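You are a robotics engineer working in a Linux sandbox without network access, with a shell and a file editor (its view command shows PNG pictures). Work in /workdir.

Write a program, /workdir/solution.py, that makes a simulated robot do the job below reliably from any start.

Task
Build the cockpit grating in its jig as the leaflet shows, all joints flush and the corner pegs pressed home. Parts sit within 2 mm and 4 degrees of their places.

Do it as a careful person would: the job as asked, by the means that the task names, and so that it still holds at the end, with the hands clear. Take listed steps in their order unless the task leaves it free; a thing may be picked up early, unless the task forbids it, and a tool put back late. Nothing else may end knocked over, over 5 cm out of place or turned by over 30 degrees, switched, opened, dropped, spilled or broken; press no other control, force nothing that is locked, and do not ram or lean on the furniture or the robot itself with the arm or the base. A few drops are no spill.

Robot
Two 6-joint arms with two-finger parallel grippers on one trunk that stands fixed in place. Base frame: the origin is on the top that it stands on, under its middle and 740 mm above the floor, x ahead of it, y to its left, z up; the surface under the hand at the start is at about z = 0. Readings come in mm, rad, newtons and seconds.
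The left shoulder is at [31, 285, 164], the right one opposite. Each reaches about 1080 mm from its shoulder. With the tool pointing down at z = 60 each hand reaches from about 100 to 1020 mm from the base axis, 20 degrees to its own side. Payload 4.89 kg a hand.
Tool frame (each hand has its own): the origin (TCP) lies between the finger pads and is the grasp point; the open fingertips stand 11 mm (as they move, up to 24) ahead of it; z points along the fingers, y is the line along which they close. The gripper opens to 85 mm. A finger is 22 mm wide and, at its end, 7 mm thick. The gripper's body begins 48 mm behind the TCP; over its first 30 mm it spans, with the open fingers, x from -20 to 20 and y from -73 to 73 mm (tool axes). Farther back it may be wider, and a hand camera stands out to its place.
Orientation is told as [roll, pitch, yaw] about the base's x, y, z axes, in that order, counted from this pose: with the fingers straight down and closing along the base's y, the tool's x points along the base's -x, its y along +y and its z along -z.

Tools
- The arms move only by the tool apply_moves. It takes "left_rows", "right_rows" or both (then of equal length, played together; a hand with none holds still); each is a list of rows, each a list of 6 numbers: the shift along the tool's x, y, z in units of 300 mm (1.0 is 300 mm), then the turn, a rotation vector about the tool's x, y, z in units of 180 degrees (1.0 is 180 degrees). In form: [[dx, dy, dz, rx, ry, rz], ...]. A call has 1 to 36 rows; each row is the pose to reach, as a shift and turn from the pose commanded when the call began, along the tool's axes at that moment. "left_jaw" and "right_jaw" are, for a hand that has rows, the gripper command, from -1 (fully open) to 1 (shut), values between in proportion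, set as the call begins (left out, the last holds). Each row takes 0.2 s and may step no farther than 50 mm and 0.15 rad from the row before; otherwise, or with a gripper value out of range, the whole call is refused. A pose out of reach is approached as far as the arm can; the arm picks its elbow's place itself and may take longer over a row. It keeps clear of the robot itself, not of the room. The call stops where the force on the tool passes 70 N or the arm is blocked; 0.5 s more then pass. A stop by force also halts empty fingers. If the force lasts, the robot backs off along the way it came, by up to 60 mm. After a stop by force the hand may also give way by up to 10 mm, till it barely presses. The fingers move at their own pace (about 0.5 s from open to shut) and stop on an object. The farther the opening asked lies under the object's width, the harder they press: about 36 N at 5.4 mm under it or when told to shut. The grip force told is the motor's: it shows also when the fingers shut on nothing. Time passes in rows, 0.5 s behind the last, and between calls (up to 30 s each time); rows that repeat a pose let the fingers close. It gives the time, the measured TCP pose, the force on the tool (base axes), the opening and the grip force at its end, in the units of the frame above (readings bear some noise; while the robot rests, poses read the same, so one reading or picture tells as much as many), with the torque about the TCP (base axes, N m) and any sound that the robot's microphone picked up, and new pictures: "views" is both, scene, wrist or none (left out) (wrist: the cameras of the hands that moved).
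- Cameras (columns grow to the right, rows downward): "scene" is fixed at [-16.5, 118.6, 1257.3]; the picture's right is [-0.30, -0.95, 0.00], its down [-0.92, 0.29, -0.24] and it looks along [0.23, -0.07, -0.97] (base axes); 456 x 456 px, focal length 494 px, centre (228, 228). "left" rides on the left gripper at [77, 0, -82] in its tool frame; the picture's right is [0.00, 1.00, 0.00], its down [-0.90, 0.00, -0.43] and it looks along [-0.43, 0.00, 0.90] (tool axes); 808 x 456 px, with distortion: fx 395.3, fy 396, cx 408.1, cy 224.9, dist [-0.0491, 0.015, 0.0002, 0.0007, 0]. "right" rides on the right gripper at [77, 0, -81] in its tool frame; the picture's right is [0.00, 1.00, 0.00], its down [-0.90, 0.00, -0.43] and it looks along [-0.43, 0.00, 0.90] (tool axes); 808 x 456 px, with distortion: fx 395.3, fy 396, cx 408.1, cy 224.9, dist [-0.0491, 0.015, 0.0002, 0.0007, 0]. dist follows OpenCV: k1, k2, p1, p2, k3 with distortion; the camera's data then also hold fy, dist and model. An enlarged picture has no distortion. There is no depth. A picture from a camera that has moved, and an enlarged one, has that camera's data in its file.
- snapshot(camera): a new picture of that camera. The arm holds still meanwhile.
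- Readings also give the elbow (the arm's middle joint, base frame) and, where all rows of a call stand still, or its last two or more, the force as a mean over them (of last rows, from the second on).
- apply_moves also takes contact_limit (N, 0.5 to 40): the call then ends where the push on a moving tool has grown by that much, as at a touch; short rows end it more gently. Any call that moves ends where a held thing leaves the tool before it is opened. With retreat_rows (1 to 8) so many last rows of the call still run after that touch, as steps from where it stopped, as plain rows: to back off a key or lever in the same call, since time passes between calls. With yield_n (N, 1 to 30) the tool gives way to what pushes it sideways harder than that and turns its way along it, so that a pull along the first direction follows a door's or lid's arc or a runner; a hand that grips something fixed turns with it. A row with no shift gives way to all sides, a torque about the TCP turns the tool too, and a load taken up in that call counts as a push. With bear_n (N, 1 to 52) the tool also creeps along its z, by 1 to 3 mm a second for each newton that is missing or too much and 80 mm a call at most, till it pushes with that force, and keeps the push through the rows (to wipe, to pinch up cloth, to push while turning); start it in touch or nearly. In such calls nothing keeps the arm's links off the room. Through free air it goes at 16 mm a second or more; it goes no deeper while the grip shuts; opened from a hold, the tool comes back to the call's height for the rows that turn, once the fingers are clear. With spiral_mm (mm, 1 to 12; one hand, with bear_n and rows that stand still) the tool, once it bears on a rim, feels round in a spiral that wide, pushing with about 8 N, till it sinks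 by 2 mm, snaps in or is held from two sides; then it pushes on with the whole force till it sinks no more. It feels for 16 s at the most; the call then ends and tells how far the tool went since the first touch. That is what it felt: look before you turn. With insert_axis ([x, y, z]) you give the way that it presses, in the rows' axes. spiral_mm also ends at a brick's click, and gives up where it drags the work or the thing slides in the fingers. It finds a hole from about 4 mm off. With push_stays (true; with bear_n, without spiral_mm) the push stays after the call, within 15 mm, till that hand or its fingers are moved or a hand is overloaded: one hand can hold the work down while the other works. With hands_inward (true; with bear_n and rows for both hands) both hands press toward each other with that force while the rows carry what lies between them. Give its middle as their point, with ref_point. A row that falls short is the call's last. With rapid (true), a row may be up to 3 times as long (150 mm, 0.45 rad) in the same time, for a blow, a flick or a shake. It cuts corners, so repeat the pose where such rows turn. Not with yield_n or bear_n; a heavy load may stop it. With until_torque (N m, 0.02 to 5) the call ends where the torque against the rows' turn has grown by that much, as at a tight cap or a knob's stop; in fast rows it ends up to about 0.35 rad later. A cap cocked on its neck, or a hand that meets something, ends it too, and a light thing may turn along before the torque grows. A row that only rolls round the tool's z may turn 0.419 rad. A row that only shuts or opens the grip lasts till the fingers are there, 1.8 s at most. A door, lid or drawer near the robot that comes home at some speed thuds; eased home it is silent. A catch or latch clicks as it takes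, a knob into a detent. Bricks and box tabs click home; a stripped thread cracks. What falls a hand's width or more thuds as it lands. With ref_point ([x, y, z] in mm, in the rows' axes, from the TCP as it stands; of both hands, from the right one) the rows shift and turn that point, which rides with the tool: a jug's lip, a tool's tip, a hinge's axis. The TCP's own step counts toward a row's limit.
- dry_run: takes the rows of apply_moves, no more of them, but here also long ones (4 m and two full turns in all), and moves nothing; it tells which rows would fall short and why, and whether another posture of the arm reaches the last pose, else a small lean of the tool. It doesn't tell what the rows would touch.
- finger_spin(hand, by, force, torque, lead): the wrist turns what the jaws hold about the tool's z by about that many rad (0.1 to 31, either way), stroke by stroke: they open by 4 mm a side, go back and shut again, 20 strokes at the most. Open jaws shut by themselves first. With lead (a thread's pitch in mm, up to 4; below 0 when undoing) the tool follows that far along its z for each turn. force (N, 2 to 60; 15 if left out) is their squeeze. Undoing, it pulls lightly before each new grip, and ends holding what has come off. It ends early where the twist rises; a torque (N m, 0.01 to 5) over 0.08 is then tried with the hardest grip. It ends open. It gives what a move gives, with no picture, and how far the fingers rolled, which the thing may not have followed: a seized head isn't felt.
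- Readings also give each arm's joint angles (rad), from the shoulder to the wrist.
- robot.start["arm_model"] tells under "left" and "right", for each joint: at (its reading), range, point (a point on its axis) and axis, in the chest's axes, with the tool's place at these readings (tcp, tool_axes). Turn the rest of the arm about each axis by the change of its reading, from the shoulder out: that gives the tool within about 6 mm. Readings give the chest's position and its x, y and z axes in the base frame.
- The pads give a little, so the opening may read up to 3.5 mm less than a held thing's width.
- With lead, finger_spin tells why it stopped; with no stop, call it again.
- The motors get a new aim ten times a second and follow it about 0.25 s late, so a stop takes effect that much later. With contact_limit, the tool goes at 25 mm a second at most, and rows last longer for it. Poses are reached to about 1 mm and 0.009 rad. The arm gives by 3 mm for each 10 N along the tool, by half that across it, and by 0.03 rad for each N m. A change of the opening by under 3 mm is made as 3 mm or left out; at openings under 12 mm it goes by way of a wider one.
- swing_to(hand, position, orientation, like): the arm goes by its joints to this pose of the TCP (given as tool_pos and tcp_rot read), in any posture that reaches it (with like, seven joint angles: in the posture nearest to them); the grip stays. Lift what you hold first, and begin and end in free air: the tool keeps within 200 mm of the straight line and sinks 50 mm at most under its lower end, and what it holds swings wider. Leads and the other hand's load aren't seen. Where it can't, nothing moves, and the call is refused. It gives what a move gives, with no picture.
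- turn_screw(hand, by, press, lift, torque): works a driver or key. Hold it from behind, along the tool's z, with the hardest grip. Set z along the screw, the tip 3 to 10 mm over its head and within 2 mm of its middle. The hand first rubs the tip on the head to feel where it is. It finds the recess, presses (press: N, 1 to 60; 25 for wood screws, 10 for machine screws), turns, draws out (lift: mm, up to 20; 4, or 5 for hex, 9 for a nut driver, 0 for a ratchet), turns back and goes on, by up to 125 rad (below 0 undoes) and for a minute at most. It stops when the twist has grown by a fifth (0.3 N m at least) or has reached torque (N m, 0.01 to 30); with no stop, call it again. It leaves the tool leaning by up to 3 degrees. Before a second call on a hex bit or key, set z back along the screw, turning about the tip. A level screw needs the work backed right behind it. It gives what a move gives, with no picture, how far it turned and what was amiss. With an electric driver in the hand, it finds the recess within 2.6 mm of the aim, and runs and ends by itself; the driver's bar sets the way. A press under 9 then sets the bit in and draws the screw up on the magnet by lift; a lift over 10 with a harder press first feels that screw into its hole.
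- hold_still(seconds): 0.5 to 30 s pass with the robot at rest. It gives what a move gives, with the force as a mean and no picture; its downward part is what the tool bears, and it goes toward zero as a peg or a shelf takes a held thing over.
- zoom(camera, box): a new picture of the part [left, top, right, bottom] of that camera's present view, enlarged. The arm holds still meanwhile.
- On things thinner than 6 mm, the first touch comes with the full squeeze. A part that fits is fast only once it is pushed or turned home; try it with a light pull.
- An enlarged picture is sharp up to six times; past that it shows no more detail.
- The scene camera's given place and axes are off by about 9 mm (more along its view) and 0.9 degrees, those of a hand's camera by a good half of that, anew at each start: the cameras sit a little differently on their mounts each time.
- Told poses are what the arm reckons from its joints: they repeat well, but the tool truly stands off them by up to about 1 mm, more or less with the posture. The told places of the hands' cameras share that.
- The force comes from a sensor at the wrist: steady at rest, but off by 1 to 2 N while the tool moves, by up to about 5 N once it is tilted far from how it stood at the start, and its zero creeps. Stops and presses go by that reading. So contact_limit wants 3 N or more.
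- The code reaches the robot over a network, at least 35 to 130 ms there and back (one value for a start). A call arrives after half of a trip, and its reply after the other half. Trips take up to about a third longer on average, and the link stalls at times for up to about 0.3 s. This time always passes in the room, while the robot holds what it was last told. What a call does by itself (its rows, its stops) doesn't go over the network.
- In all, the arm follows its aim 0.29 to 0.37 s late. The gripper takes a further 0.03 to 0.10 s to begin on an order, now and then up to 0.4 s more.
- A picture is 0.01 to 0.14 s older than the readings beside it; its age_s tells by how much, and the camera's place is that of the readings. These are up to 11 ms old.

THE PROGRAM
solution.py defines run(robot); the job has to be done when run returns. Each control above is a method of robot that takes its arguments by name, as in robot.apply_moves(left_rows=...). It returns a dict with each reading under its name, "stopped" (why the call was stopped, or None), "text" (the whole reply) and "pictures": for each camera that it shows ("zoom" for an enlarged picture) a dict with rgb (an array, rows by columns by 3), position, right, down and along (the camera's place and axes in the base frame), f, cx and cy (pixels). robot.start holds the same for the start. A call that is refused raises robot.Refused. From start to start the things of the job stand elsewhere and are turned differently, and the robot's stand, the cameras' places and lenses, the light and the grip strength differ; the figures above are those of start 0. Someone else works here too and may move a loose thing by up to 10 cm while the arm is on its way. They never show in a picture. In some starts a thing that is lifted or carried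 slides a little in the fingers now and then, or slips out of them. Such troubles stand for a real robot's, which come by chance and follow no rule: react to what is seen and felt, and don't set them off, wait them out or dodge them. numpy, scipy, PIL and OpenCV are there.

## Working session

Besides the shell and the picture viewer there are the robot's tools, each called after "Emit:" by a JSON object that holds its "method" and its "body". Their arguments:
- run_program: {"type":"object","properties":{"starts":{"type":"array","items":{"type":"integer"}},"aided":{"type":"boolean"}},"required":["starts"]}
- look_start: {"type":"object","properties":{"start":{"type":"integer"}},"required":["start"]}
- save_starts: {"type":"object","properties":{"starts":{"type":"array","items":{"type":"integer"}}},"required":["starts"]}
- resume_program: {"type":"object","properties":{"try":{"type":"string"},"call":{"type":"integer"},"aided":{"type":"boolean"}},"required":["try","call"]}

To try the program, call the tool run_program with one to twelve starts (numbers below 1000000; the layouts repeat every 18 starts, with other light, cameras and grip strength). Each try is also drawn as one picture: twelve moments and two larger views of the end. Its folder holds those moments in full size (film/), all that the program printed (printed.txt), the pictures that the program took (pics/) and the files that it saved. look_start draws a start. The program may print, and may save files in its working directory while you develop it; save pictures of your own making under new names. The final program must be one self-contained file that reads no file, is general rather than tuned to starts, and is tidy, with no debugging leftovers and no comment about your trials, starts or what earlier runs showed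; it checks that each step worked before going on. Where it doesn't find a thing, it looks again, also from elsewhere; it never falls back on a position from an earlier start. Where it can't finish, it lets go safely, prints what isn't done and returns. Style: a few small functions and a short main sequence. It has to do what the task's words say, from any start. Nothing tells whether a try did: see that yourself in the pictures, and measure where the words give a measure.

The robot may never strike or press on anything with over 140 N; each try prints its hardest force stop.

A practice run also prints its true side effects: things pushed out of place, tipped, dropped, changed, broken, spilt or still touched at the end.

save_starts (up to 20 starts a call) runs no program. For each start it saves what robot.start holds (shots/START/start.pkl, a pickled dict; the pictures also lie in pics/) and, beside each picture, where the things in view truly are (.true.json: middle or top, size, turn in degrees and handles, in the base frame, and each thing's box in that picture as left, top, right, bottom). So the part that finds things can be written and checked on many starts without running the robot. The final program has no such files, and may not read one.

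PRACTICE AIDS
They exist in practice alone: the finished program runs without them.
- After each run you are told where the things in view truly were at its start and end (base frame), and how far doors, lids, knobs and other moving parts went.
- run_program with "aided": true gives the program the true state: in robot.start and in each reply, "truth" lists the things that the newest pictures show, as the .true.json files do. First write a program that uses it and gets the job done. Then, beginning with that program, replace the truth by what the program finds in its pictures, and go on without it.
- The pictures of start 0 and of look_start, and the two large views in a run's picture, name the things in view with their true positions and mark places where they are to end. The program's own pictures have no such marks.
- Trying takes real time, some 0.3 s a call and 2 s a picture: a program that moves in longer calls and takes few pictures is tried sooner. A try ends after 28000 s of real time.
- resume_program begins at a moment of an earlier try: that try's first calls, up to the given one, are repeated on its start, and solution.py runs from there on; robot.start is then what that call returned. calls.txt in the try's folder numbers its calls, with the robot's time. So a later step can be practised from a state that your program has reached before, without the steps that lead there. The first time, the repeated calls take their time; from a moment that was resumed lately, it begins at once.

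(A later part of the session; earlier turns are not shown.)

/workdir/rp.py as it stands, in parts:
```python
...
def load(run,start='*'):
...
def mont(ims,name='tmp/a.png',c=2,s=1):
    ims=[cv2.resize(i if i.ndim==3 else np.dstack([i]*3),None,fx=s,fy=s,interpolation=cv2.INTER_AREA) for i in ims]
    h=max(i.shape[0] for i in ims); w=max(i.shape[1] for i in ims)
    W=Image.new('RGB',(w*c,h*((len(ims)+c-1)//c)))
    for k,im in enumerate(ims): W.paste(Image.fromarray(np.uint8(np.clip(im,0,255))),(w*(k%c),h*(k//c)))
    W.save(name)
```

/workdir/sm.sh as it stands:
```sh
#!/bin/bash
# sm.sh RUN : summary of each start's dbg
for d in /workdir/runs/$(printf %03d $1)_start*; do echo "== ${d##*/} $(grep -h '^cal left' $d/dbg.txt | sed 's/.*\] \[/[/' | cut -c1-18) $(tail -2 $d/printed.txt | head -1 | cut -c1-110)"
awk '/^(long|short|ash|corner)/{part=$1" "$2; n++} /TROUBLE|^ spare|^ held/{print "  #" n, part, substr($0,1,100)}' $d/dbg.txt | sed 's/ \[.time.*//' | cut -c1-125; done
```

View /workdir/tmp/a.png

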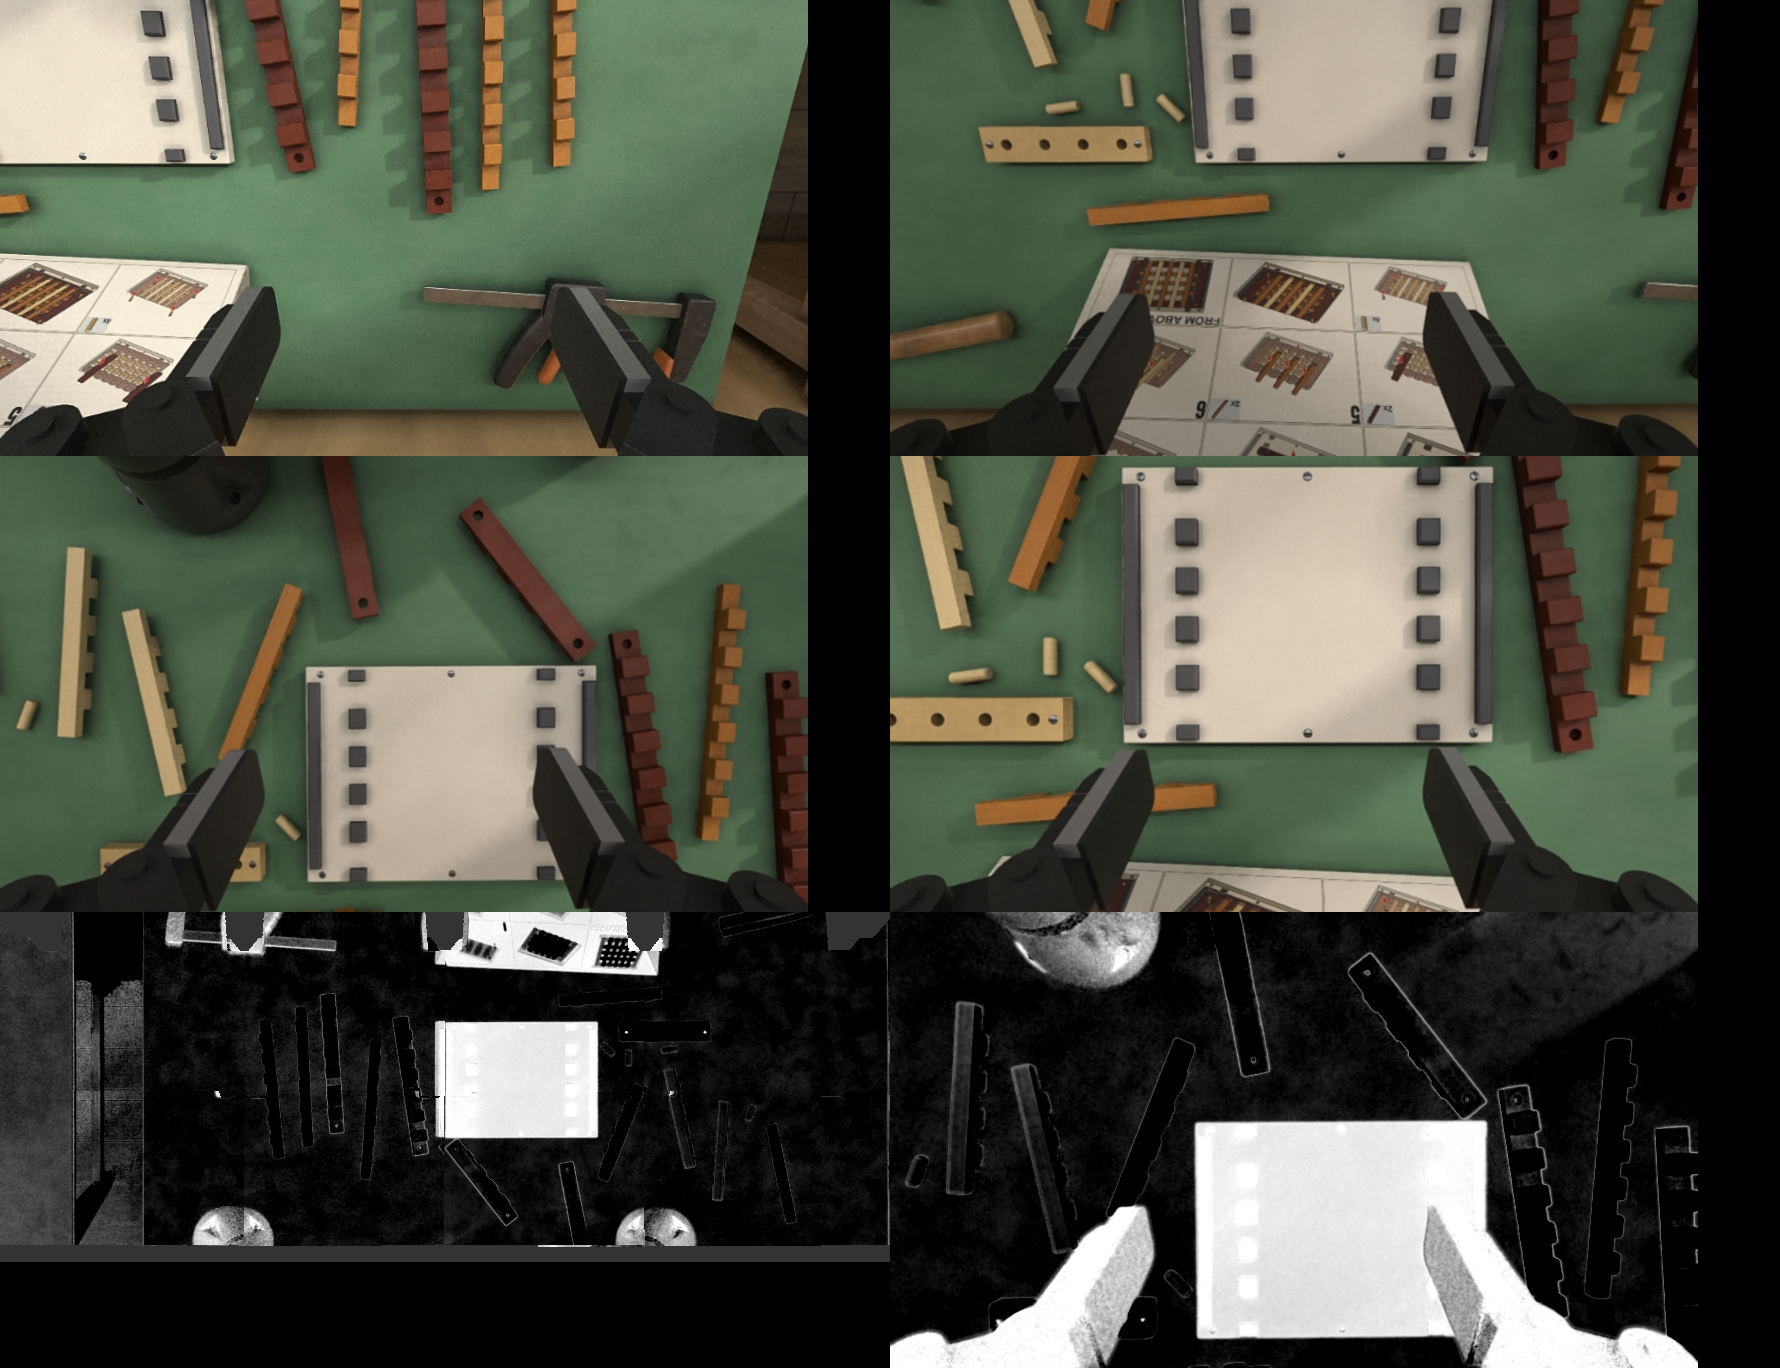

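```bash
cd /workdir && ./sm.sh 47 | cut -c1-200; grep -n -B22 -A14 "does not go" runs/047_start7/dbg.txt | grep -v " dry" | cut -c1-330
```

```text
== 047_start10 [345.49 100.23  15 The grating is built.
  #5 long batten TROUBLE it is no longer where it was seen 35
  #8 short batten  spare (array([-470]), array([315]))
  #13 corner peg  spare (array([-325]), array([315]))
== 047_start11 [395.39  49.91  15 The grating is built.
  #10 short batten  held [ 278.3 -298.6   93.2    0.     0.1    3.8] [363.9 -30.1  92.8   0.    0.   -0. ] ["left joint
  #10 short batten TROUBLE the left arm was held up: stopped in row 5 (left hand): the held thing left the tool; the co
  #10 short batten  held [ 382.7 -351.4  256.4  -35.7    0.8  131.9] [ 454.5 -244.6  175.4  -45.     0.7 -179.9] ['righ
  #10 short batten  held [ 382.9 -349.   255.3  -35.7    0.8  132.4] [ 454.5 -244.6  175.4  -45.     0.7 -179.9] ['righ
  #10 short batten  held [ 382.9 -346.8  255.2  -35.7    0.8  132.9] [ 454.5 -244.6  175.4  -45.     0.7 -179.9] ['righ
  #10 short batten  held [ 383.9 -345.1  254.3  -35.7    0.8  133.4] [ 454.5 -244.6  175.4  -45.     0.7 -179.9] ['righ
  #10 short batten  held [ 384.2 -343.9  254.1  -35.7    0.8  133.9] [ 454.5 -244.6  175.4  -45.     0.7 -179.9] ['righ
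  #10 short batten  held [ 384.2 -342.9  253.2  -35.7    0.8  133.9] [ 454.5 -244.6  175.4  -45.     0.7 -179.9] ['righ
  #10 short batten  held [ 384.4 -341.3  253.1  -35.7    0.8  134.4] [ 454.5 -244.6  175.4  -45.     0.7 -179.9] ['righ
  #10 short batten TROUBLE the right arm was held up: out of reach 59
== 047_start12 [344.68  50.21  14 The grating is built.
  #15 corner peg  spare (array([-370]), array([265]))
  #16 corner peg  spare (array([-370]), array([265]))
  #16 corner peg TROUBLE the fingers did not close on it 103
  #16 corner peg  spare (array([-435]), array([265]))
  #16 corner peg TROUBLE the fingers did not close on it 114
  #16 corner peg  spare (array([-370]), array([265]))
  #16 corner peg TROUBLE neither arm reaches it 124
  #16 corner peg  spare (array([-370]), array([265]))
  #16 corner peg TROUBLE the fingers did not close on it 135
  #16 corner peg  spare (array([-435]), array([265]))
  #16 corner peg TROUBLE it is no longer where it was seen 148
  #16 corner peg  spare (array([-370]), array([265]))
  #16 corner peg TROUBLE the fingers did not close on it 159
  #16 corner peg  spare (array([-370]), array([265]))
== 047_start4                                  ~~~~^^^^^^^
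  #  TROUBLE LEANT [ 719.4 -153.3  237.2   -0.1   25.4   45.6] ['the right wrist leant on something, up t
  #   held [ 719.4 -153.3  237.2   -0.1   25.4   45.6] [ 772.  -153.8  233.    -0.    25.2   45.8] ["righ
== 047_start5 [395.52 150.38  14 The grating is built.
== 047_start6 [394.56 -49.57  14 The grating is built.
  #1 long frame TROUBLE it is no longer where it was seen 19
  #13 corner peg  held [394.9 195.5 155.6 -24.1  -0.2  -0.4] [479.8  75.3 102.1   0.    0.   -0.1] ["left joints allo
  #13 corner peg TROUBLE the left arm was held up: stopped in row 5 (left hand): the held thing left the tool; the co
  #15 corner peg  spare (array([-470]), array([165]))
  #15 corner peg  held [393.8 206.2 170.3   0.1  45.7  90.2] [ 384.9 -440.7  383.8    0.    15.7   -6.6] ['right hand
  #15 corner peg  held [393.1 204.4 179.3  -0.1  45.6  90.1] [ 374.9 -502.4  401.2    0.    12.9  -15.8] ['right hand
== 047_start7 [344.96 101.37  14 The grating is built.
  #10 short batten TROUBLE it does not go into its place 64
== 047_start9 [395.38 -49.33  14 The grating is built.
  #4 long batten TROUBLE it is no longer where it was seen 31
  #15 corner peg  spare (array([-470]), array([165]))
  #15 corner peg TROUBLE the left arm was held up: out of reach 89
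  #15 corner peg  spare (array([-465]), array([165]))
130- grip 18.0 [ 0.2 -0.9  1.1]
131- inhand [-0.2  1.1  0.4 -0.  -0.1  0.1] 0.7 True 60 57
132- above [ 0.4  0.2 12.8 -0.1  0.  -0.2]
133- laid [ 0.4 -0.   9.2 -0.   0.1 -0. ]
134- press -0.34
135- press -0.14
136-short batten [-80.   0.]
137- hints short batten [ 257. -248.] [361. 469.] [394. 414.] [235. 531.]
138- examine 58 0 [ 259.7 -246.    -0.7    3.1   -0.2    1.5] 0.93 True
139- plan right [ 259.7 -246.6    0.     0.     0.     1.5] [-31.   0.   0.] doubt 0.0 slot [313.8  20.6  53.    0.    0.    0. ]
140- hover [ 0.6 -0.5 -1.8  0.   0.   0.1] 0.86 True 60
141- sunk [-0.1 -0.3  0.  -0.1  0.   0.2]
142- grip 18.0 [0.1 0.5 0.4]
143- inhand [ 0.1  0.7  0.4 -0.   0.5  0.2] 0.44 False 55 61
144- above [ 0.2  0.2 12.6 -0.1 -0.1 -0.1]
145- laid [ 0.4  0.4 10.4 -0.1 -0.1 -0. ]
146- inhand [-0.2  0.3  0.4 -0.   0.7 -0.1] 0.43 False 56 62
147- above [-0.3 -0.3 13.1  0.3  0.2  0. ]
148- laid [-0.3 -0.4 10.6  0.3  0.2  0. ]
149- inhand [-0.5 -0.1  0.4 -0.   0.7 -0.2] 0.41 False 58 63
150- above [ 0.4  0.  12.9 -0.1 -0.1  0. ]
151- laid [ 0.3  0.2 10.8 -0.1 -0.1  0. ]
152:TROUBLE it does not go into its place 64 ['time: 681.8\n', 'time: 728.5\n']
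154- examine 64 0 [ 160.7 -249.5   -1.9   -4.1   -0.1    1.5] 0.89 True
159- plan left [ 160.6 -248.8    0.     0.     0.  -178.5] [-31.   0.   0.] doubt 0.0 slot [ 376.1   21.4   52.9    0.     0.  -179.9]
160- hover [ 0.  -0.7 -1.7  0.   0.  -0. ] 0.78 True 66
161- sunk [ 0.   0.1 -0.2  0.   0.   0. ]
162- grip 18.0 [-0.5 -0.3  0.8]
163- inhand [ 0.4 -0.1  0.4 -0.   0.1  0.5] 0.69 True 61 67
164- above [ 0.1  0.5 13.5 -0.   0.1  0.2]
165- laid [-0.1  0.4 10.6  0.1 -0.1  0.2]
166- inhand [ 0.1 -0.1  0.4 -0.   0.3  0.4] 0.68 True 63 68
```

```bash
cd /workdir && sed -n '1,14p;166,200p' runs/047_start7/dbg.txt | grep -v " dry" | cut -c1-200; grep -n "laid" runs/047_start7/dbg.txt | tr '\n' ';' | cut -c1-900; grep -n -i "force\|stop" runs/047_start7/calls.txt | grep -v contact_limit | head -5 | cut -c1-300; head -3 runs/047_start7/calls.txt | cut -c1-300
```

```text
 hints jig [349. 100.] [705. 191.] [ 420. -893.] [ 216. -894.] [705. -39.]
  jig 0.73 598 [-1.9  1.4 -2.5 -0.5 -0.1 -0.5]
  jig 0.83 609 [ 3.4  1.1 -0.8  0.1 -0.7 -0.5]
  jig 0.79 551 [-2.7  1.7  0.3 -0.6 -0.5 -0.4]
  jig 0.82 607 [-2.   7.1 -1.3 -0.2  0.4 -0.5]
cal right 4 [ 2.9  0.3 -1.9] [344.77 100.63  14.87   1.57] 0.46
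 hints jig [345. 101.]
  jig 0.71 578 [ 5.4 -2.  -8.   0.2 -0.4 -0.2]
  jig 0.82 601 [ 5.   3.8 -7.   0.4 -0.2 -0.1]
  jig 0.78 518 [ 4.9 -6.6 -4.9  0.1 -0.5  0. ]
  jig 0.79 598 [-3.5 -4.3 -7.4 -0.4 -0.2 -0.1]
cal left 4 [-2.5 -1.8 -8.1] [344.96 101.37  14.84   1.57] 0.58
backdrop 789.96
long frame rail [  0. -85.]
 inhand [ 0.1 -0.1  0.4 -0.   0.3  0.4] 0.68 True 63 68
 above [ 0.6 -0.  12.9 -0.3  0.1  0.2]
 laid [ 0.4  0.6  9.4 -0.2  0.2  0.2]
 press -0.14
 press -0.34
ash batten [40.  0.]
 hints ash batten [ 285. -424.] [ 277. -300.] [ 690. -383.] [617. 502.] [ 449. -182.] [ 431. -182.]
 examine 69 0 [ 284.7 -424.1   -0.1    3.6    0.1  -27.5] 0.92 True
 plan left [ 284.4 -424.7    0.     0.     0.   -27.5] [-31.   0.   0.] doubt 0.0 slot [313.9 141.3  52.9   0.    0.    0.1]
 hover [ 1.3  0.6 -1.8  0.   0.   0.1] 0.83 True 71
 sunk [ 0.7  0.5 -0.6  0.1  0.1  0.2]
 grip 18.0 [-0.4  0.   1.1]
 inhand [ 0.1  0.7 -0.  -0.3  0.4 -0. ] 0.8 True 126 72
 above [-0.4 -0.1 12.8  0.2  0.  -0. ]
 laid [ 0.1 -0.1  5.7  0.2  0.1  0. ]
 press -0.44
 press -0.24
ash batten [-40.   0.]
 hints ash batten [ 277. -300.] [ 690. -383.] [617. 502.] [ 449. -182.] [ 431. -182.]
 examine 73 0 [ 279.1 -298.7    0.1    4.    -0.     5.2] 0.93 True
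 plan left [ 279.2 -299.4    0.     0.     0.     5.2] [-31.   0.   0.] doubt 0.0 slot [314.   61.3  52.9   0.    0.    0.1]
 hover [ 1.2  0.1 -1.5  0.   0.   0.1] 0.83 True 75
 sunk [-0.3 -0.1  0.5 -0.  -0.3  0.1]
 grip 18.0 [-0.5 -0.5  1.7]
 inhand [-0.5  1.  -0.  -0.2 -0.2 -0.1] 0.76 True 124 76
 above [-0.   0.4 13.1  0.  -0.3 -0.1]
 laid [ 0.2  0.   6.4  0.  -0.3 -0.1]
 press -0.14
 press -0.14
corner peg [125. -85.]
 hints corner peg [465. -73.] [501.  88.] [511.  19.] [ 540. -237.] [ 692. -502.] [ 359. -289.]
23: laid [-0.   0.3  0.8  0.1  0.   0. ];39: laid [ 0.4 -0.4  7.4  0.1  0.  -0. ];42: laid [-0.2  0.2  2.8  0.  -0.3 -0.1];54: laid [ 0.3 -0.1  1.   0.1  0.1 -0. ];67: laid [ 0.2 -0.5  0.4  0.1 -0.1  0.1];83: laid [ 0.1 -0.2  1.6 -0.1  0.3 -0. ];95: laid [ 0.3  0.5  6.3 -0.  -0.1 -0. ];107: laid [ 0.3 -0.2  6.3 -0.  -0.1 -0.1];119: laid [ 0.2  0.2  7.4 -0.  -0.  -0.1];133: laid [ 0.4 -0.   9.2 -0.   0.1 -0. ];145: laid [ 0.4  0.4 10.4 -0.1 -0.1 -0. ];148: laid [-0.3 -0.4 10.6  0.3  0.2  0. ];151: laid [ 0.3  0.2 10.8 -0.1 -0.1  0. ];165: laid [-0.1  0.4 10.6  0.1 -0.1  0.2];168: laid [ 0.4  0.6  9.4 -0.2  0.2  0.2];182: laid [ 0.1 -0.1  5.7  0.2  0.1  0. ];196: laid [ 0.2  0.   6.4  0.  -0.3 -0.1];
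1 1.7 s apply_moves
2 3.5 s apply_moves
3 9.0 s apply_moves
```

```bash
cd /workdir && python3 - <<'E'
from rp import *
V=load(47,7)
mont([V[i].rgb for i in (57,61,63,67)])
E
```

```text
(no output)
```

View /workdir/tmp/a.png

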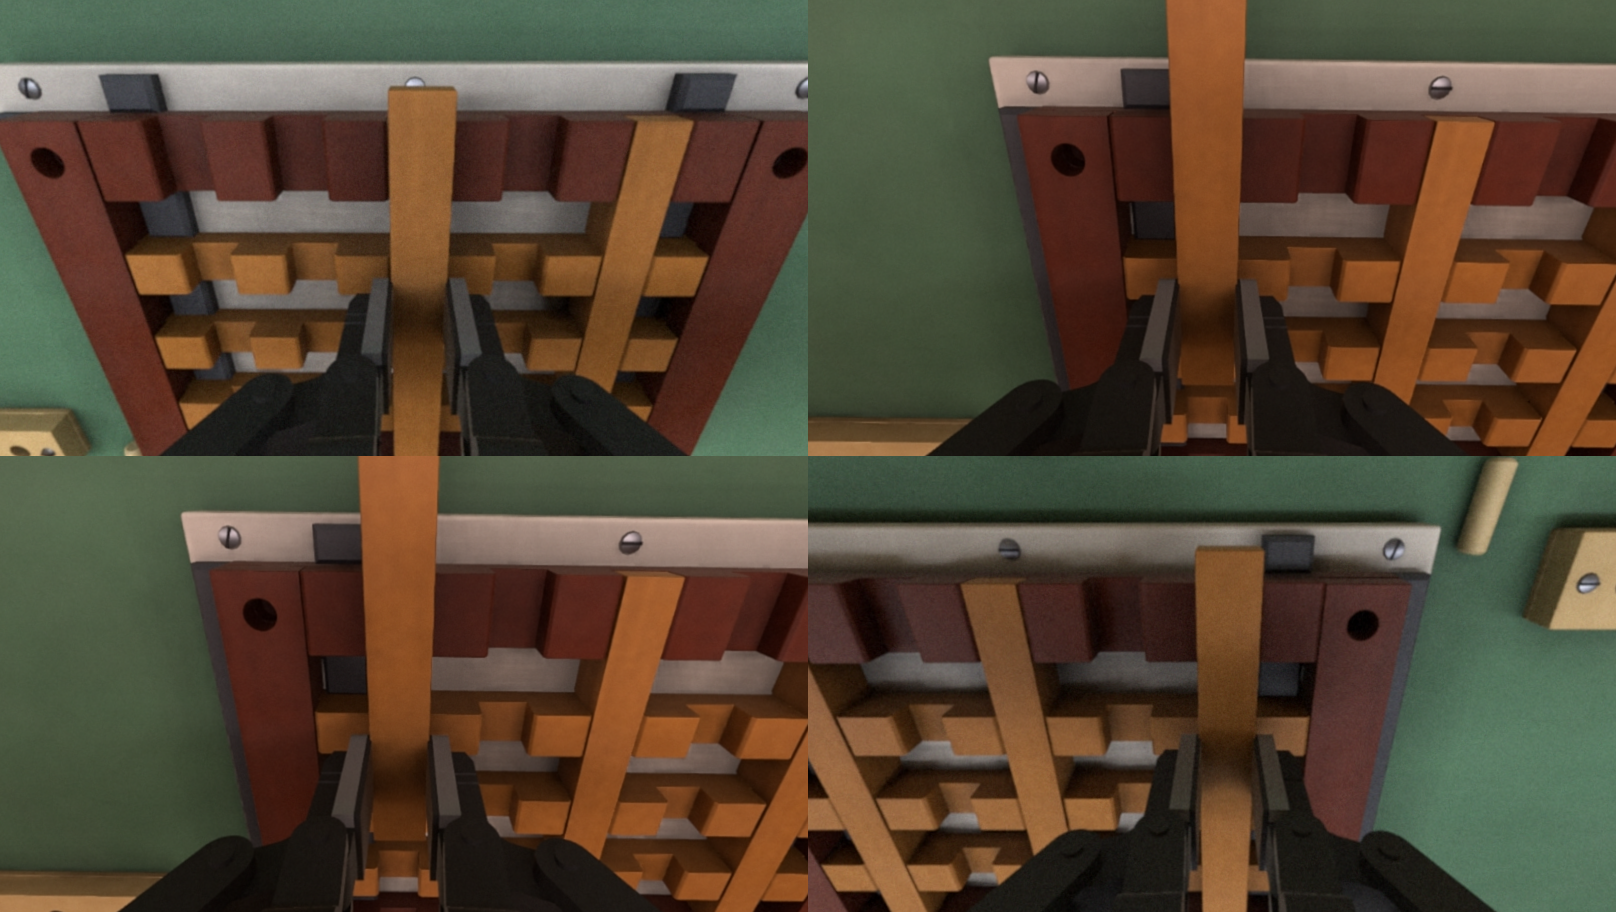

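```bash
cd /workdir && sed -n '200,290p' runs/047_start7/dbg.txt | grep -E "stuck|home|bear|meet|grip|press|sunk|peg" | grep -v hints | cut -c1-150; grep -h "inhand" runs/04[67]_start*/dbg.txt | awk '{n=$(NF-1); if (n>25) print $(NF-3), $(NF-2)}' | sort | awk '{printf "%s%s ", $1, ($2=="True"?"":"F")}' | cut -c1-700
```

```text
 sunk [-0.1  0.3 -0.  -0.   0.1 -0.1]
 grip 10.1 [0.1 0.4 0. ]
 meet [ 344.1 -164.5  114.3    0.1  -45.    90. ] [ 344.6 -119.5  129.4  -44.9    0.1    0.1] [ 4.4  0.8 -0.5]
 grip 10.1 [4.  0.  0.9]
 stuck [ 0.165 -0.291 13.195] [ 0.6 -0.1  0.8]
 stuck [ 0.665 -0.291  6.195] [-1.3 -0.2  8.4]
 home [ 1.565 -0.491 -2.705] [-0.8  0.3 19.5] True
 press -0.04
  bear -1.14 [-3.9  0.6 33. ] False
corner peg [125.  85.]
 sunk [ 0.2 -0.2 -0.3  0.  -0.3 -0.1]
 grip 9.6 [ 0.6 -0.3  0.7]
 meet [ 344.3 -113.   114.5    0.4  -45.1  -90.6] [ 343.5 -157.2  130.8   44.7   -0.6   -0.5] [ 0.6 -1.   0. ]
 grip 9.6 [ 0.4 -0.6  0.9]
 stuck [-0.009  0.107  4.86 ] [-0.9 -1.7 10.5]
 home [ 0.891  0.607 -4.94 ] [-0.9 -3.9 20.7] True
 press 0.03
  bear -1.37 [-2.4 -2.7 31.4] False
corner peg [-125.  -85.]
 sunk [ 0.1  0.1 -0.2  0.   0.1  0.3]
 grip 10.1 [ 0.3 -1.2  0.6]
 meet [ 344.9 -113.4  115.1    0.2  -44.9  -89.9] [ 344.8 -158.2  131.1   45.1   -0.1    0. ] [ 0.4 -1.3  0. ]
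 grip 10.1 [ 0.6 -1.3  0.7]
 stuck [0.187 0.235 5.521] [-0.1  0.1  9.2]
 home [ 1.487  0.635 -5.079] [-1.6 -3.6 19.5] True
 press -0.07
  bear -1.17 [-4.4 -2.  31.9] False
corner peg [-125.   85.]
 sunk [ 0.5 -0.3  0.2  0.1  0.  -0.2]
 grip 10.1 [0.3 0.4 0.5]
 meet [ 345.1 -165.2  114.4    0.2  -45.2   89.9] [ 344.4 -120.1  130.2  -45.     0.4    0. ] [ 4.   0.7 -0.4]
 grip 10.1 [ 4.2  0.5 -0.4]
 stuck [-0.23  -0.121  6.695] [-1.1  1.   9.7]
 home [ 0.77  -0.621 -2.905] [-1.   1.3 20. ] True
 press -0.34
  bear -1.64 [-5.2  2.  31. ] False
0.41F 0.43F 0.44F 0.45F 0.55F 0.56F 0.59 0.66 0.67 0.68 0.68 0.69 0.69 0.69 0.69 0.69 0.7 0.7 0.71 0.71 0.72 0.72 0.73 0.73 0.73 0.73 0.73 0.74 0.74 0.74 0.75 0.75 0.75 0.75 0.75 0.76 0.76 0.76 0.76 0.76 0.76 0.77 0.77 0.77 0.78 0.78 0.78 0.78 0.78 0.78 0.78 0.79 0.79 0.79 0.79 0.79 0.8 0.8 0.8 0.8 0.81 0.81 0.81 0.81 0.81 0.81 0.81 0.82 0.82 0.82 0.82 0.82 0.82 0.82 0.82 0.82 0.82 0.83 0.83 0.83 0.83 0.83 0.84 0.84 0.84 0.84 0.84 0.84 0.84 0.84 0.84 0.84 0.84 0.84 0.84 0.84 0.84 0.84 0.85 0.85 0.85 0.85 0.85 0.85 0.85 0.85 0.85 0.85 0.86 0.86 0.86 0.86 0.86 0.86 0.86 0.86 0.86 0.86 0.86 0.87 0.87 0.87 0.87 0.87 0.87 0.87 0.87 0.87 0.87 0.87 0.87 0.87 0.87 0.88 0.88 0.88 0.88 0.88 0.88 0.88 
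```

```bash
cd /workdir && grep -n -B14 -A3 "out of reach 89" runs/047_start9/dbg.txt | cut -c1-260 | tail -20;  grep -n -B22 -A22 "out of reach 59" runs/047_start11/dbg.txt | grep -v " held \[ 38[234]" | cut -c1-230;  grep -m1 " held \[ 382" runs/047_start11/dbg.txt | cut -c1-500
```

```text
272-  dry left  row 8, 9, 11 (row 8: the arm would meet the robot's body; short by 17.0 mm and 0.0 rad; no clear posture reaches the last 
273-  dry left  row 8, 9, 11 (row 8: the arm would meet the robot's body; short by 23.0 mm and 0.0 rad; no clear posture reaches the last 
274-  dry left  row 8, 9, 11 (row 8: the arm would meet the robot's body; short by 10.0 mm and 0.0 rad; no clear posture reaches the last 
275-  dry left  row 8, 9, 10, 11 (row 8: the arm would meet the robot's body; short by 35.0 mm and 0.0 rad; no clear posture reaches the l
276-  dry left  row 9, 10, 11 (row 9: the arm would meet the robot's body; short by 142.0 mm and 0.297 rad; no clear posture reaches the l
277-  dry left  row 11 (row 11: the arm would meet the other arm; short by 159.0 mm and 0.0 rad; no clear posture reaches the last pose fr
278-  dry left  row 8, 9, 11 (row 8: the arm would meet the robot's body; short by 43.0 mm and 0.017 rad; no clear posture reaches the las
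279-  dry left  row 11 (row 11: the arm would meet the other arm; short by 82.0 mm and 0.0 rad; no clear posture reaches the last pose fro
280-  dry left  row 8, 9, 10, 11 (row 8: the arm would meet the robot's body; short by 57.0 mm and 0.052 rad; no clear posture reaches the
281-  dry left  row 8, 9, 11 (row 8: the arm would meet the robot's body; short by 46.0 mm and 0.035 rad; no clear posture reaches the las
282-  dry left  row 8, 9, 10, 11 (row 8: the arm would meet the robot's body; short by 40.0 mm and 0.0 rad; no clear posture reaches the l
283-  dry left  row 8, 9, 10, 11 (row 8: the arm would meet the robot's body; short by 29.0 mm and 0.0 rad; no clear posture reaches the l
284- plan left [  89.5 -299.3    0.     0.     0.   -51. ] [-4.  0. -1.] doubt 0.0 slot [391.4 171.9  24.8   0.    0.  -60. ]
285- hover [ 0.8 -0.8 -1.3  0.   0.   0.4] 0.9 True 88
286:TROUBLE the left arm was held up: out of reach 89 ['time: 1006.1', 'time: 985.6\n']
287- nothing at [  89.5 -299.3    0.     0.     0.   -51. ] 89
288-  dry left  row 2, 3 (row 2: joint 3 at its end (1 is at the shoulder); short by 86.0 mm and 0.314 rad; no clear posture reaches the l
289- examine 90 1 [  89.5 -298.9    0.2   -0.3    1.2  -50.8] 0.88 True
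136-  dry right : row 3, 4, 5, 6, 7 (row 3: the arm would meet the robot's body; short by 11.0 mm and 0.262 rad; another posture of the arm
137- plan left [ 242.3 -296.7    0.     0.     0.     3.5] [-31.   0.   0.] doubt 0.0 slot [364.3 -30.1  53.1   0.    0.   -0. ]
138- hover [ 1.2 -0.4 -1.7  0.   0.   0.2] 0.82 True 54
139- sunk [ 0.4 -0.5  0.3  0.   0.  -0.1]
140- grip 17.8 [ 0.  -0.1  0.5]
141- held [ 278.3 -298.6   93.2    0.     0.1    3.8] [363.9 -30.1  92.8   0.    0.   -0. ] ["left joints allow a turn about the tool's z of: [4.189, -1.745]", 'stopped in row 5 (left hand): the held thing left the tool; the comma
142-TROUBLE the left arm was held up: stopped in row 5 (left hand): the held thing left the tool; the commanded pose is now the measured one 55 ['time: 662.9\n', 'time: 642.0\n']
143- examine 55 1 [ 232.5 -305.4   -1.3    1.8   -0.2   -6.4] 0.93 True
144-  dry right : row 3 (row 3: the arm would meet the robot's body; short by 119.0 mm and 0.0 rad; no clear posture reaches the last pose 
145-  dry right : row 3, 4, 5, 6, 7 (row 3: the arm would meet the robot's body; short by 22.0 mm and 0.593 rad; another posture of the arm
146- plan left [ 232.4 -305.7    0.     0.     0.    -6.4] [-31.   0.   0.] doubt 0.0 slot [ 364.4 -164.6  115.5  -45.     0.     0. ]
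147- hover [ 1.2 -0.5 -0.9  0.   0.   0.1] 0.84 True 57
148- sunk [ 0.   0.5  0.5  0.1  0.  -0.1]
149- grip 19.9 [-0.1 -0.5  1.1]
150- inhand [ 0.1  0.1  0.9 -0.1 -0.7 -0.2] 0.78 True 127 58
158:TROUBLE the right arm was held up: out of reach 59 ['time: 720.4\n', 'time: 736.8\n']
159- examine 59 1 [ 232.9 -306.5   -1.6    3.2   -0.3   -7. ] 0.92 True
160-  dry right : row 5, 6 (row 5: joint 6 at its end (1 is at the shoulder); short by 1.0 mm and 0.07 rad; another posture of the arm reac
161-  dry right : row 4 (row 4: the arm would meet the robot's body; short by 131.0 mm and 0.0 rad; no clear posture reaches the last pose 
162- plan left [ 232.8 -307.     0.     0.     0.   173. ] [-31.   0.   0.] doubt 0.0 slot [ 426.4 -164.6  115.5   45.     0.   180. ]
163- hover [-0.   0.8 -0.5  0.   0.   0.1] 0.85 True 61
164- sunk [-0.3  0.4  0.1 -0.1  0.1  0.1]
165- grip 19.9 [ 0.4 -0.5  0.6]
166- inhand [-0.1  0.2  0.9  0.4 -0.4  0.2] 0.85 True 123 62
167- meet [ 426.2 -164.7  131.2   44.9    0.2 -179.9] [ 335.3 -202.2  132.6   44.5    0.4   -0. ] [-0.2  1.5  0.4]
168- grip 17.8 [-1.3  0.2  0.5]
169- inhand [ 0.9  0.3  0.6  0.1  0.6 -0.3] 0.85 True 41 63
170- above [ 0.6 -0.2 13.6  0.2 -0.3  0.1]
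171- laid [ 0.5 -0.7  7.5  0.1 -0.3  0. ]
172- press 0.01
173- press -0.09
174-ash batten [40.  0.]
175- hints ash batten [ 356. -247.] [ 592. -304.] [ 608. -317.] [668. 453.] [ 499. -225.] [ 616. -203.]
176- examine 64 0 [ 357.4 -246.    -0.1    4.1    0.1   -1.3] 0.93 True
177- plan right [ 357.4 -246.7    0.     0.     0.    -1.3] [-31.   0.   0.] doubt 0.0 slot [364.2  90.7  53.1   0.    0.   -0.1]
178- hover [ 0.5  0.  -1.2  0.   0.  -0. ] 0.83 True 66
179- sunk [ 0.3 -0.1  0.5 -0.1 -0.2  0.2]
180- grip 17.8 [-0.3  0.2  0.6]
 held [ 382.7 -351.4  256.4  -35.7    0.8  131.9] [ 454.5 -244.6  175.4  -45.     0.7 -179.9] ['right hand out of reach, approached as far as the arm can: row 15 (row 15: joint 6 at its end (1 is at the shoulder); short by 6.0 mm and 0.052 rad)', "right joints allow a turn about the tool's z of: [6.109, 0.0]"]
```

```bash
cd /workdir && awk '/^corner peg/{n++} n>=3' runs/047_start12/dbg.txt | grep -v " dry" | cut -c1-150
```

```text
corner peg [-125.  -85.]
 hints corner peg [ 210. -445.] [466. -12.] [632. 638.] [628. 535.]
 examine 74 1 [ 207.3 -444.9    0.3    0.9    2.8   61.3] 0.87 True
 spare (array([-370]), array([265]))
 plan right [ 207.5 -444.7    0.     0.     0.    61.3] [ 3.6  0.4 -1. ] doubt 0.0 slot [348.3 258.7  27.2   0.   22.9 -60. ]
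 hover [ 0.5 -0.3 -0.4  0.   0.  -0.9] 0.89 True 84
 sunk [ 0.1 -0.9  0.5  0.1 -0.1 -0. ]
 grip 10.1 [1.  1.9 1.1]
 examine 85 1 [341.  270.9  -0.4  -0.9   2.7 -60.6] 0.88 True
 plan left [341.2 270.7   0.    0.    0.  -60.6] [-11.   0.   0.] doubt 0.0 slot [ 344.7 -164.5   99.8   -0.   -45.   -90. ]
 hover [ 1.2  0.5 -1.4  0.   0.   0.5] 0.89 True 87
 sunk [-0.7  0.1 -0.  -0.   0.1 -0. ]
 grip 10.1 [ 0.1 -0.7  0.6]
 inhand [ 0.4 -1.2  0.1  0.  -0.  -0.2] 0.48 False 19 88
 meet [ 344.9 -165.   115.9    0.   -45.1  -90. ] [ 343.8 -210.2  131.7   44.6   -0.4   -0.2] [ 0.3 -1.9  1.9]
 grip 10.1 [ 0.9 -2.5  3.4]
 inhand [-1.   0.  -0.6  0.  -0.1  0. ] 0.76 True 17 89
 above [ 0.263  0.319 21.978]
 stuck [-0.237  0.319  8.078] [-0.1 -0.6  3.4]
 home [ 1.263  0.819 -5.522] [-2.1 -1.3 20.3] True
 press -0.19
  bear -1.39 [-4.5 -1.9 32.5] False
corner peg [-125.   85.]
 hints corner peg [ 208. -445.] [467. -11.] [ 439. -162.] [639. 711.] [627. 542.] [451.  58.]
 examine 90 1 [ 433.5 -326.4   -2.6   -1.2    1.5   -0.1] 0.7 False
 examine 92 1 [467.1 -12.1   0.3  -0.2  -3.1 -80.6] 0.77 True
 spare (array([-370]), array([265]))
 plan right [467.1 -11.8   0.    0.    0.  -80.6] [-0.   0.4 -1.6] doubt 0.01 slot [344.7 256.3  27.2   0.   22.9  90. ]
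 hover [-0.   0.1 -0.3  0.   0.  -0.4] 0.76 True 102
 sunk [ 0.1 -0.8  0.1 -0.  -0.1 -0. ]
 grip 0.0 [-0.7 -1.7  1.2]
TROUBLE the fingers did not close on it 103 ['time: 1212.5', 'time: 1249.1']
 examine 103 1 [467.4 -11.9   0.2   0.1  -2.3 -80.9] 0.79 True
 spare (array([-435]), array([265]))
 plan right [467.3 -11.7   0.    0.    0.  -80.9] [-0.   0.4 -1.6] doubt 3.0 slot [344.7 256.3  27.2   0.   22.9  90. ]
 hover [-0.1  0.  -0.1  0.   0.  -0.2] 0.84 True 113
 sunk [-0.2 -0.6 -0.2  0.1 -0.1  0.1]
 grip 0.0 [-0.5 -1.4  1. ]
TROUBLE the fingers did not close on it 114 ['time: 1293.2', 'time: 1329.7']
 examine 114 1 [467.3 -12.1   0.2  -0.   -2.  -79.7] 0.79 True
 spare (array([-370]), array([265]))
TROUBLE neither arm reaches it 124 ['time: 1376.0', 'time: 1393.8']
 examine 124 1 [467.4 -12.1   0.8   0.   -2.3 -80.5] 0.78 True
 spare (array([-370]), array([265]))
 plan right [467.4 -12.    0.    0.    0.  -80.5] [-0.   0.4 -1.6] doubt 6.01 slot [344.7 256.3  27.2   0.   22.9  90. ]
 hover [-0.4  0.1  0.   0.   0.  -0.4] 0.82 True 134
 sunk [ 0.   0.3 -0.3 -0.   0.1 -0. ]
 grip 0.0 [-0.4 -1.2  1. ]
TROUBLE the fingers did not close on it 135 ['time: 1434.5', 'time: 1471.1']
 hints corner peg [467. -11.] [627. 536.] [ 123. -826.] [633. 645.] [ 659. -350.] [452.  71.]
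 examine 135 1 [ 442.8 -153.7    4.9    0.5    0.    -0.3] 0.56 False
 examine 137 1 [467.7 -10.2   0.4   0.5   2.9 -81.9] 0.74 True
 spare (array([-435]), array([265]))
 plan right [467.7 -10.4   0.    0.    0.   98.1] [ 0.   0.  -1.6] doubt 1.33 slot [344.7 273.   24.8   0.    0.   90. ]
 hover [-1.2  0.9  0.5  0.   0.   1.1] 0.66 False 147
TROUBLE it is no longer where it was seen 148 ['time: 1526.0', 'time: 1548.2']
 examine 148 1 [467.4 -12.   -0.1  -0.4  -2.7 -80.8] 0.77 True
 spare (array([-370]), array([265]))
 plan right [467.4 -11.8   0.    0.    0.  -80.8] [-0.   0.4 -1.6] doubt 9.0 slot [344.7 256.3  27.2   0.   22.9  90. ]
 hover [ 0.1 -0.1  0.4  0.   0.  -0.1] 0.84 True 158
 sunk [-0.2  0.4  0.7  0.  -0.2 -0.1]
 grip 0.0 [-0.2 -1.3  0.6]
TROUBLE the fingers did not close on it 159 ['time: 1588.4', 'time: 1625.9']
 examine 159 1 [467.4 -20.9   0.2   0.3  -2.1 -82. ] 0.77 True
 spare (array([-370]), array([265]))
 plan right [467.4 -20.8   0.    0.    0.  -82. ] [-0.   0.  -1.6] doubt 1.73 slot [344.7 257.   24.8   0.    0.   90. ]
 hover [-0.6 -0.2 -0.7  0.   0.   0.2] 0.7 True 169
 sunk [ 0.  -0.3 -0.   0.1 -0.1  0.2]
 grip 32.0 [ 0.3  0.2 -0.1]
 examine 170 1 [344.1 264.9  -0.1   0.2  -0.1   0.3] 0.89 True
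 plan left [344.1 264.9   0.    0.    0.    0.3] [-11.   0.   0.] doubt 0.0 slot [ 344.7 -164.5   99.8   -0.   -45.   -90. ]
 hover [ 1.6  0.3 -1.7  0.   0.   0.3] 0.88 True 172
 sunk [-0.8  0.1  0.3 -0.2 -0.2 -0.2]
 grip 10.1 [ 0.2 -0.1  0.9]
 inhand [-0.  -0.3  0.1  0.  -0.1 -0. ] 0.63 False 14 173
 meet [ 344.8 -165.3  115.7    0.2  -45.2  -89.9] [ 344.  -209.6  131.    44.7   -0.2    0.2] [ 0.1 -2.   1.6]
 grip 10.1 [-0.1 -1.7  3.4]
 inhand [-1.4  0.5 -0.6  0.   0.   0. ] 0.64 True 17 174
 above [-0.17   0.6   22.316]
 stuck [0.43  0.9   7.316] [-0.1 -0.8  8. ]
 home [ 1.43   0.8   -5.384] [ 1.6  0.3 16.8] False
 press 3.61
  bear -1.69 [-5.4 -1.5 32.6] True
```

```bash
cd /workdir && grep -B3 -E "inhand.* 0\.(45|55|56|59) " runs/04[67]_start*/dbg.txt | grep -E "inhand|grip" | cut -c1-140; python3 - <<'E'
from rp import *
V=load(47,7); W=load(47,12)
mont([V[i].rgb for i in (58,60)]+[W[147].rgb,W[169].rgb])
E
```

```text
runs/046_start1/dbg.txt- grip 17.9 [ 0.4 -0.6  0.7]
runs/046_start1/dbg.txt: inhand [ 0.1 -0.3  0.5 -0.   0.5 -0.1] 0.59 True 63 67
runs/046_start1/dbg.txt- grip 10.1 [ 0.3 -0.2  0.5]
runs/046_start1/dbg.txt: inhand [-0.8 -2.2  0.4  0.  -0.3  0.1] 0.45 False 34 89
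runs/046_start1/dbg.txt- grip 10.1 [-0.1 -1.2  0.3]
runs/046_start1/dbg.txt: inhand [-0.5 -2.1  0.2  0.  -0.1  0.4] 0.56 False 34 94
runs/046_start3/dbg.txt- grip 10.0 [ 0.3 -0.5  0.2]
runs/046_start3/dbg.txt: inhand [-0.5 -2.   0.1  0.  -0.1  0. ] 0.55 False 26 100
runs/047_start10/dbg.txt- grip 10.0 [-0.1  1.   0.3]
runs/047_start10/dbg.txt: inhand [-0.6 -0.1 -0.4  0.   0.2  0. ] 0.56 False 13 107
runs/047_start11/dbg.txt- grip 9.4 [-0.3  0.5  0.5]
runs/047_start11/dbg.txt: inhand [-0.2  0.6 -0.  -0.   0.   0. ] 0.45 False 6 75
runs/047_start5/dbg.txt- grip 10.1 [ 0.9 -0.7 -0.4]
runs/047_start5/dbg.txt: inhand [ 0.1  0.7  0.1 -0.  -0.1 -0. ] 0.55 False 15 75
runs/047_start6/dbg.txt- grip 9.9 [-0.6 -0.5  0.3]
runs/047_start6/dbg.txt: inhand [ 0.1  0.6 -0.  -0.   0.  -0. ] 0.55 False 13 80
runs/047_start6/dbg.txt- grip 9.9 [-0.8  0.   1.1]
runs/047_start6/dbg.txt: inhand [ 0.4  1.   0.  -0.   0.  -0. ] 0.55 False 11 105
```

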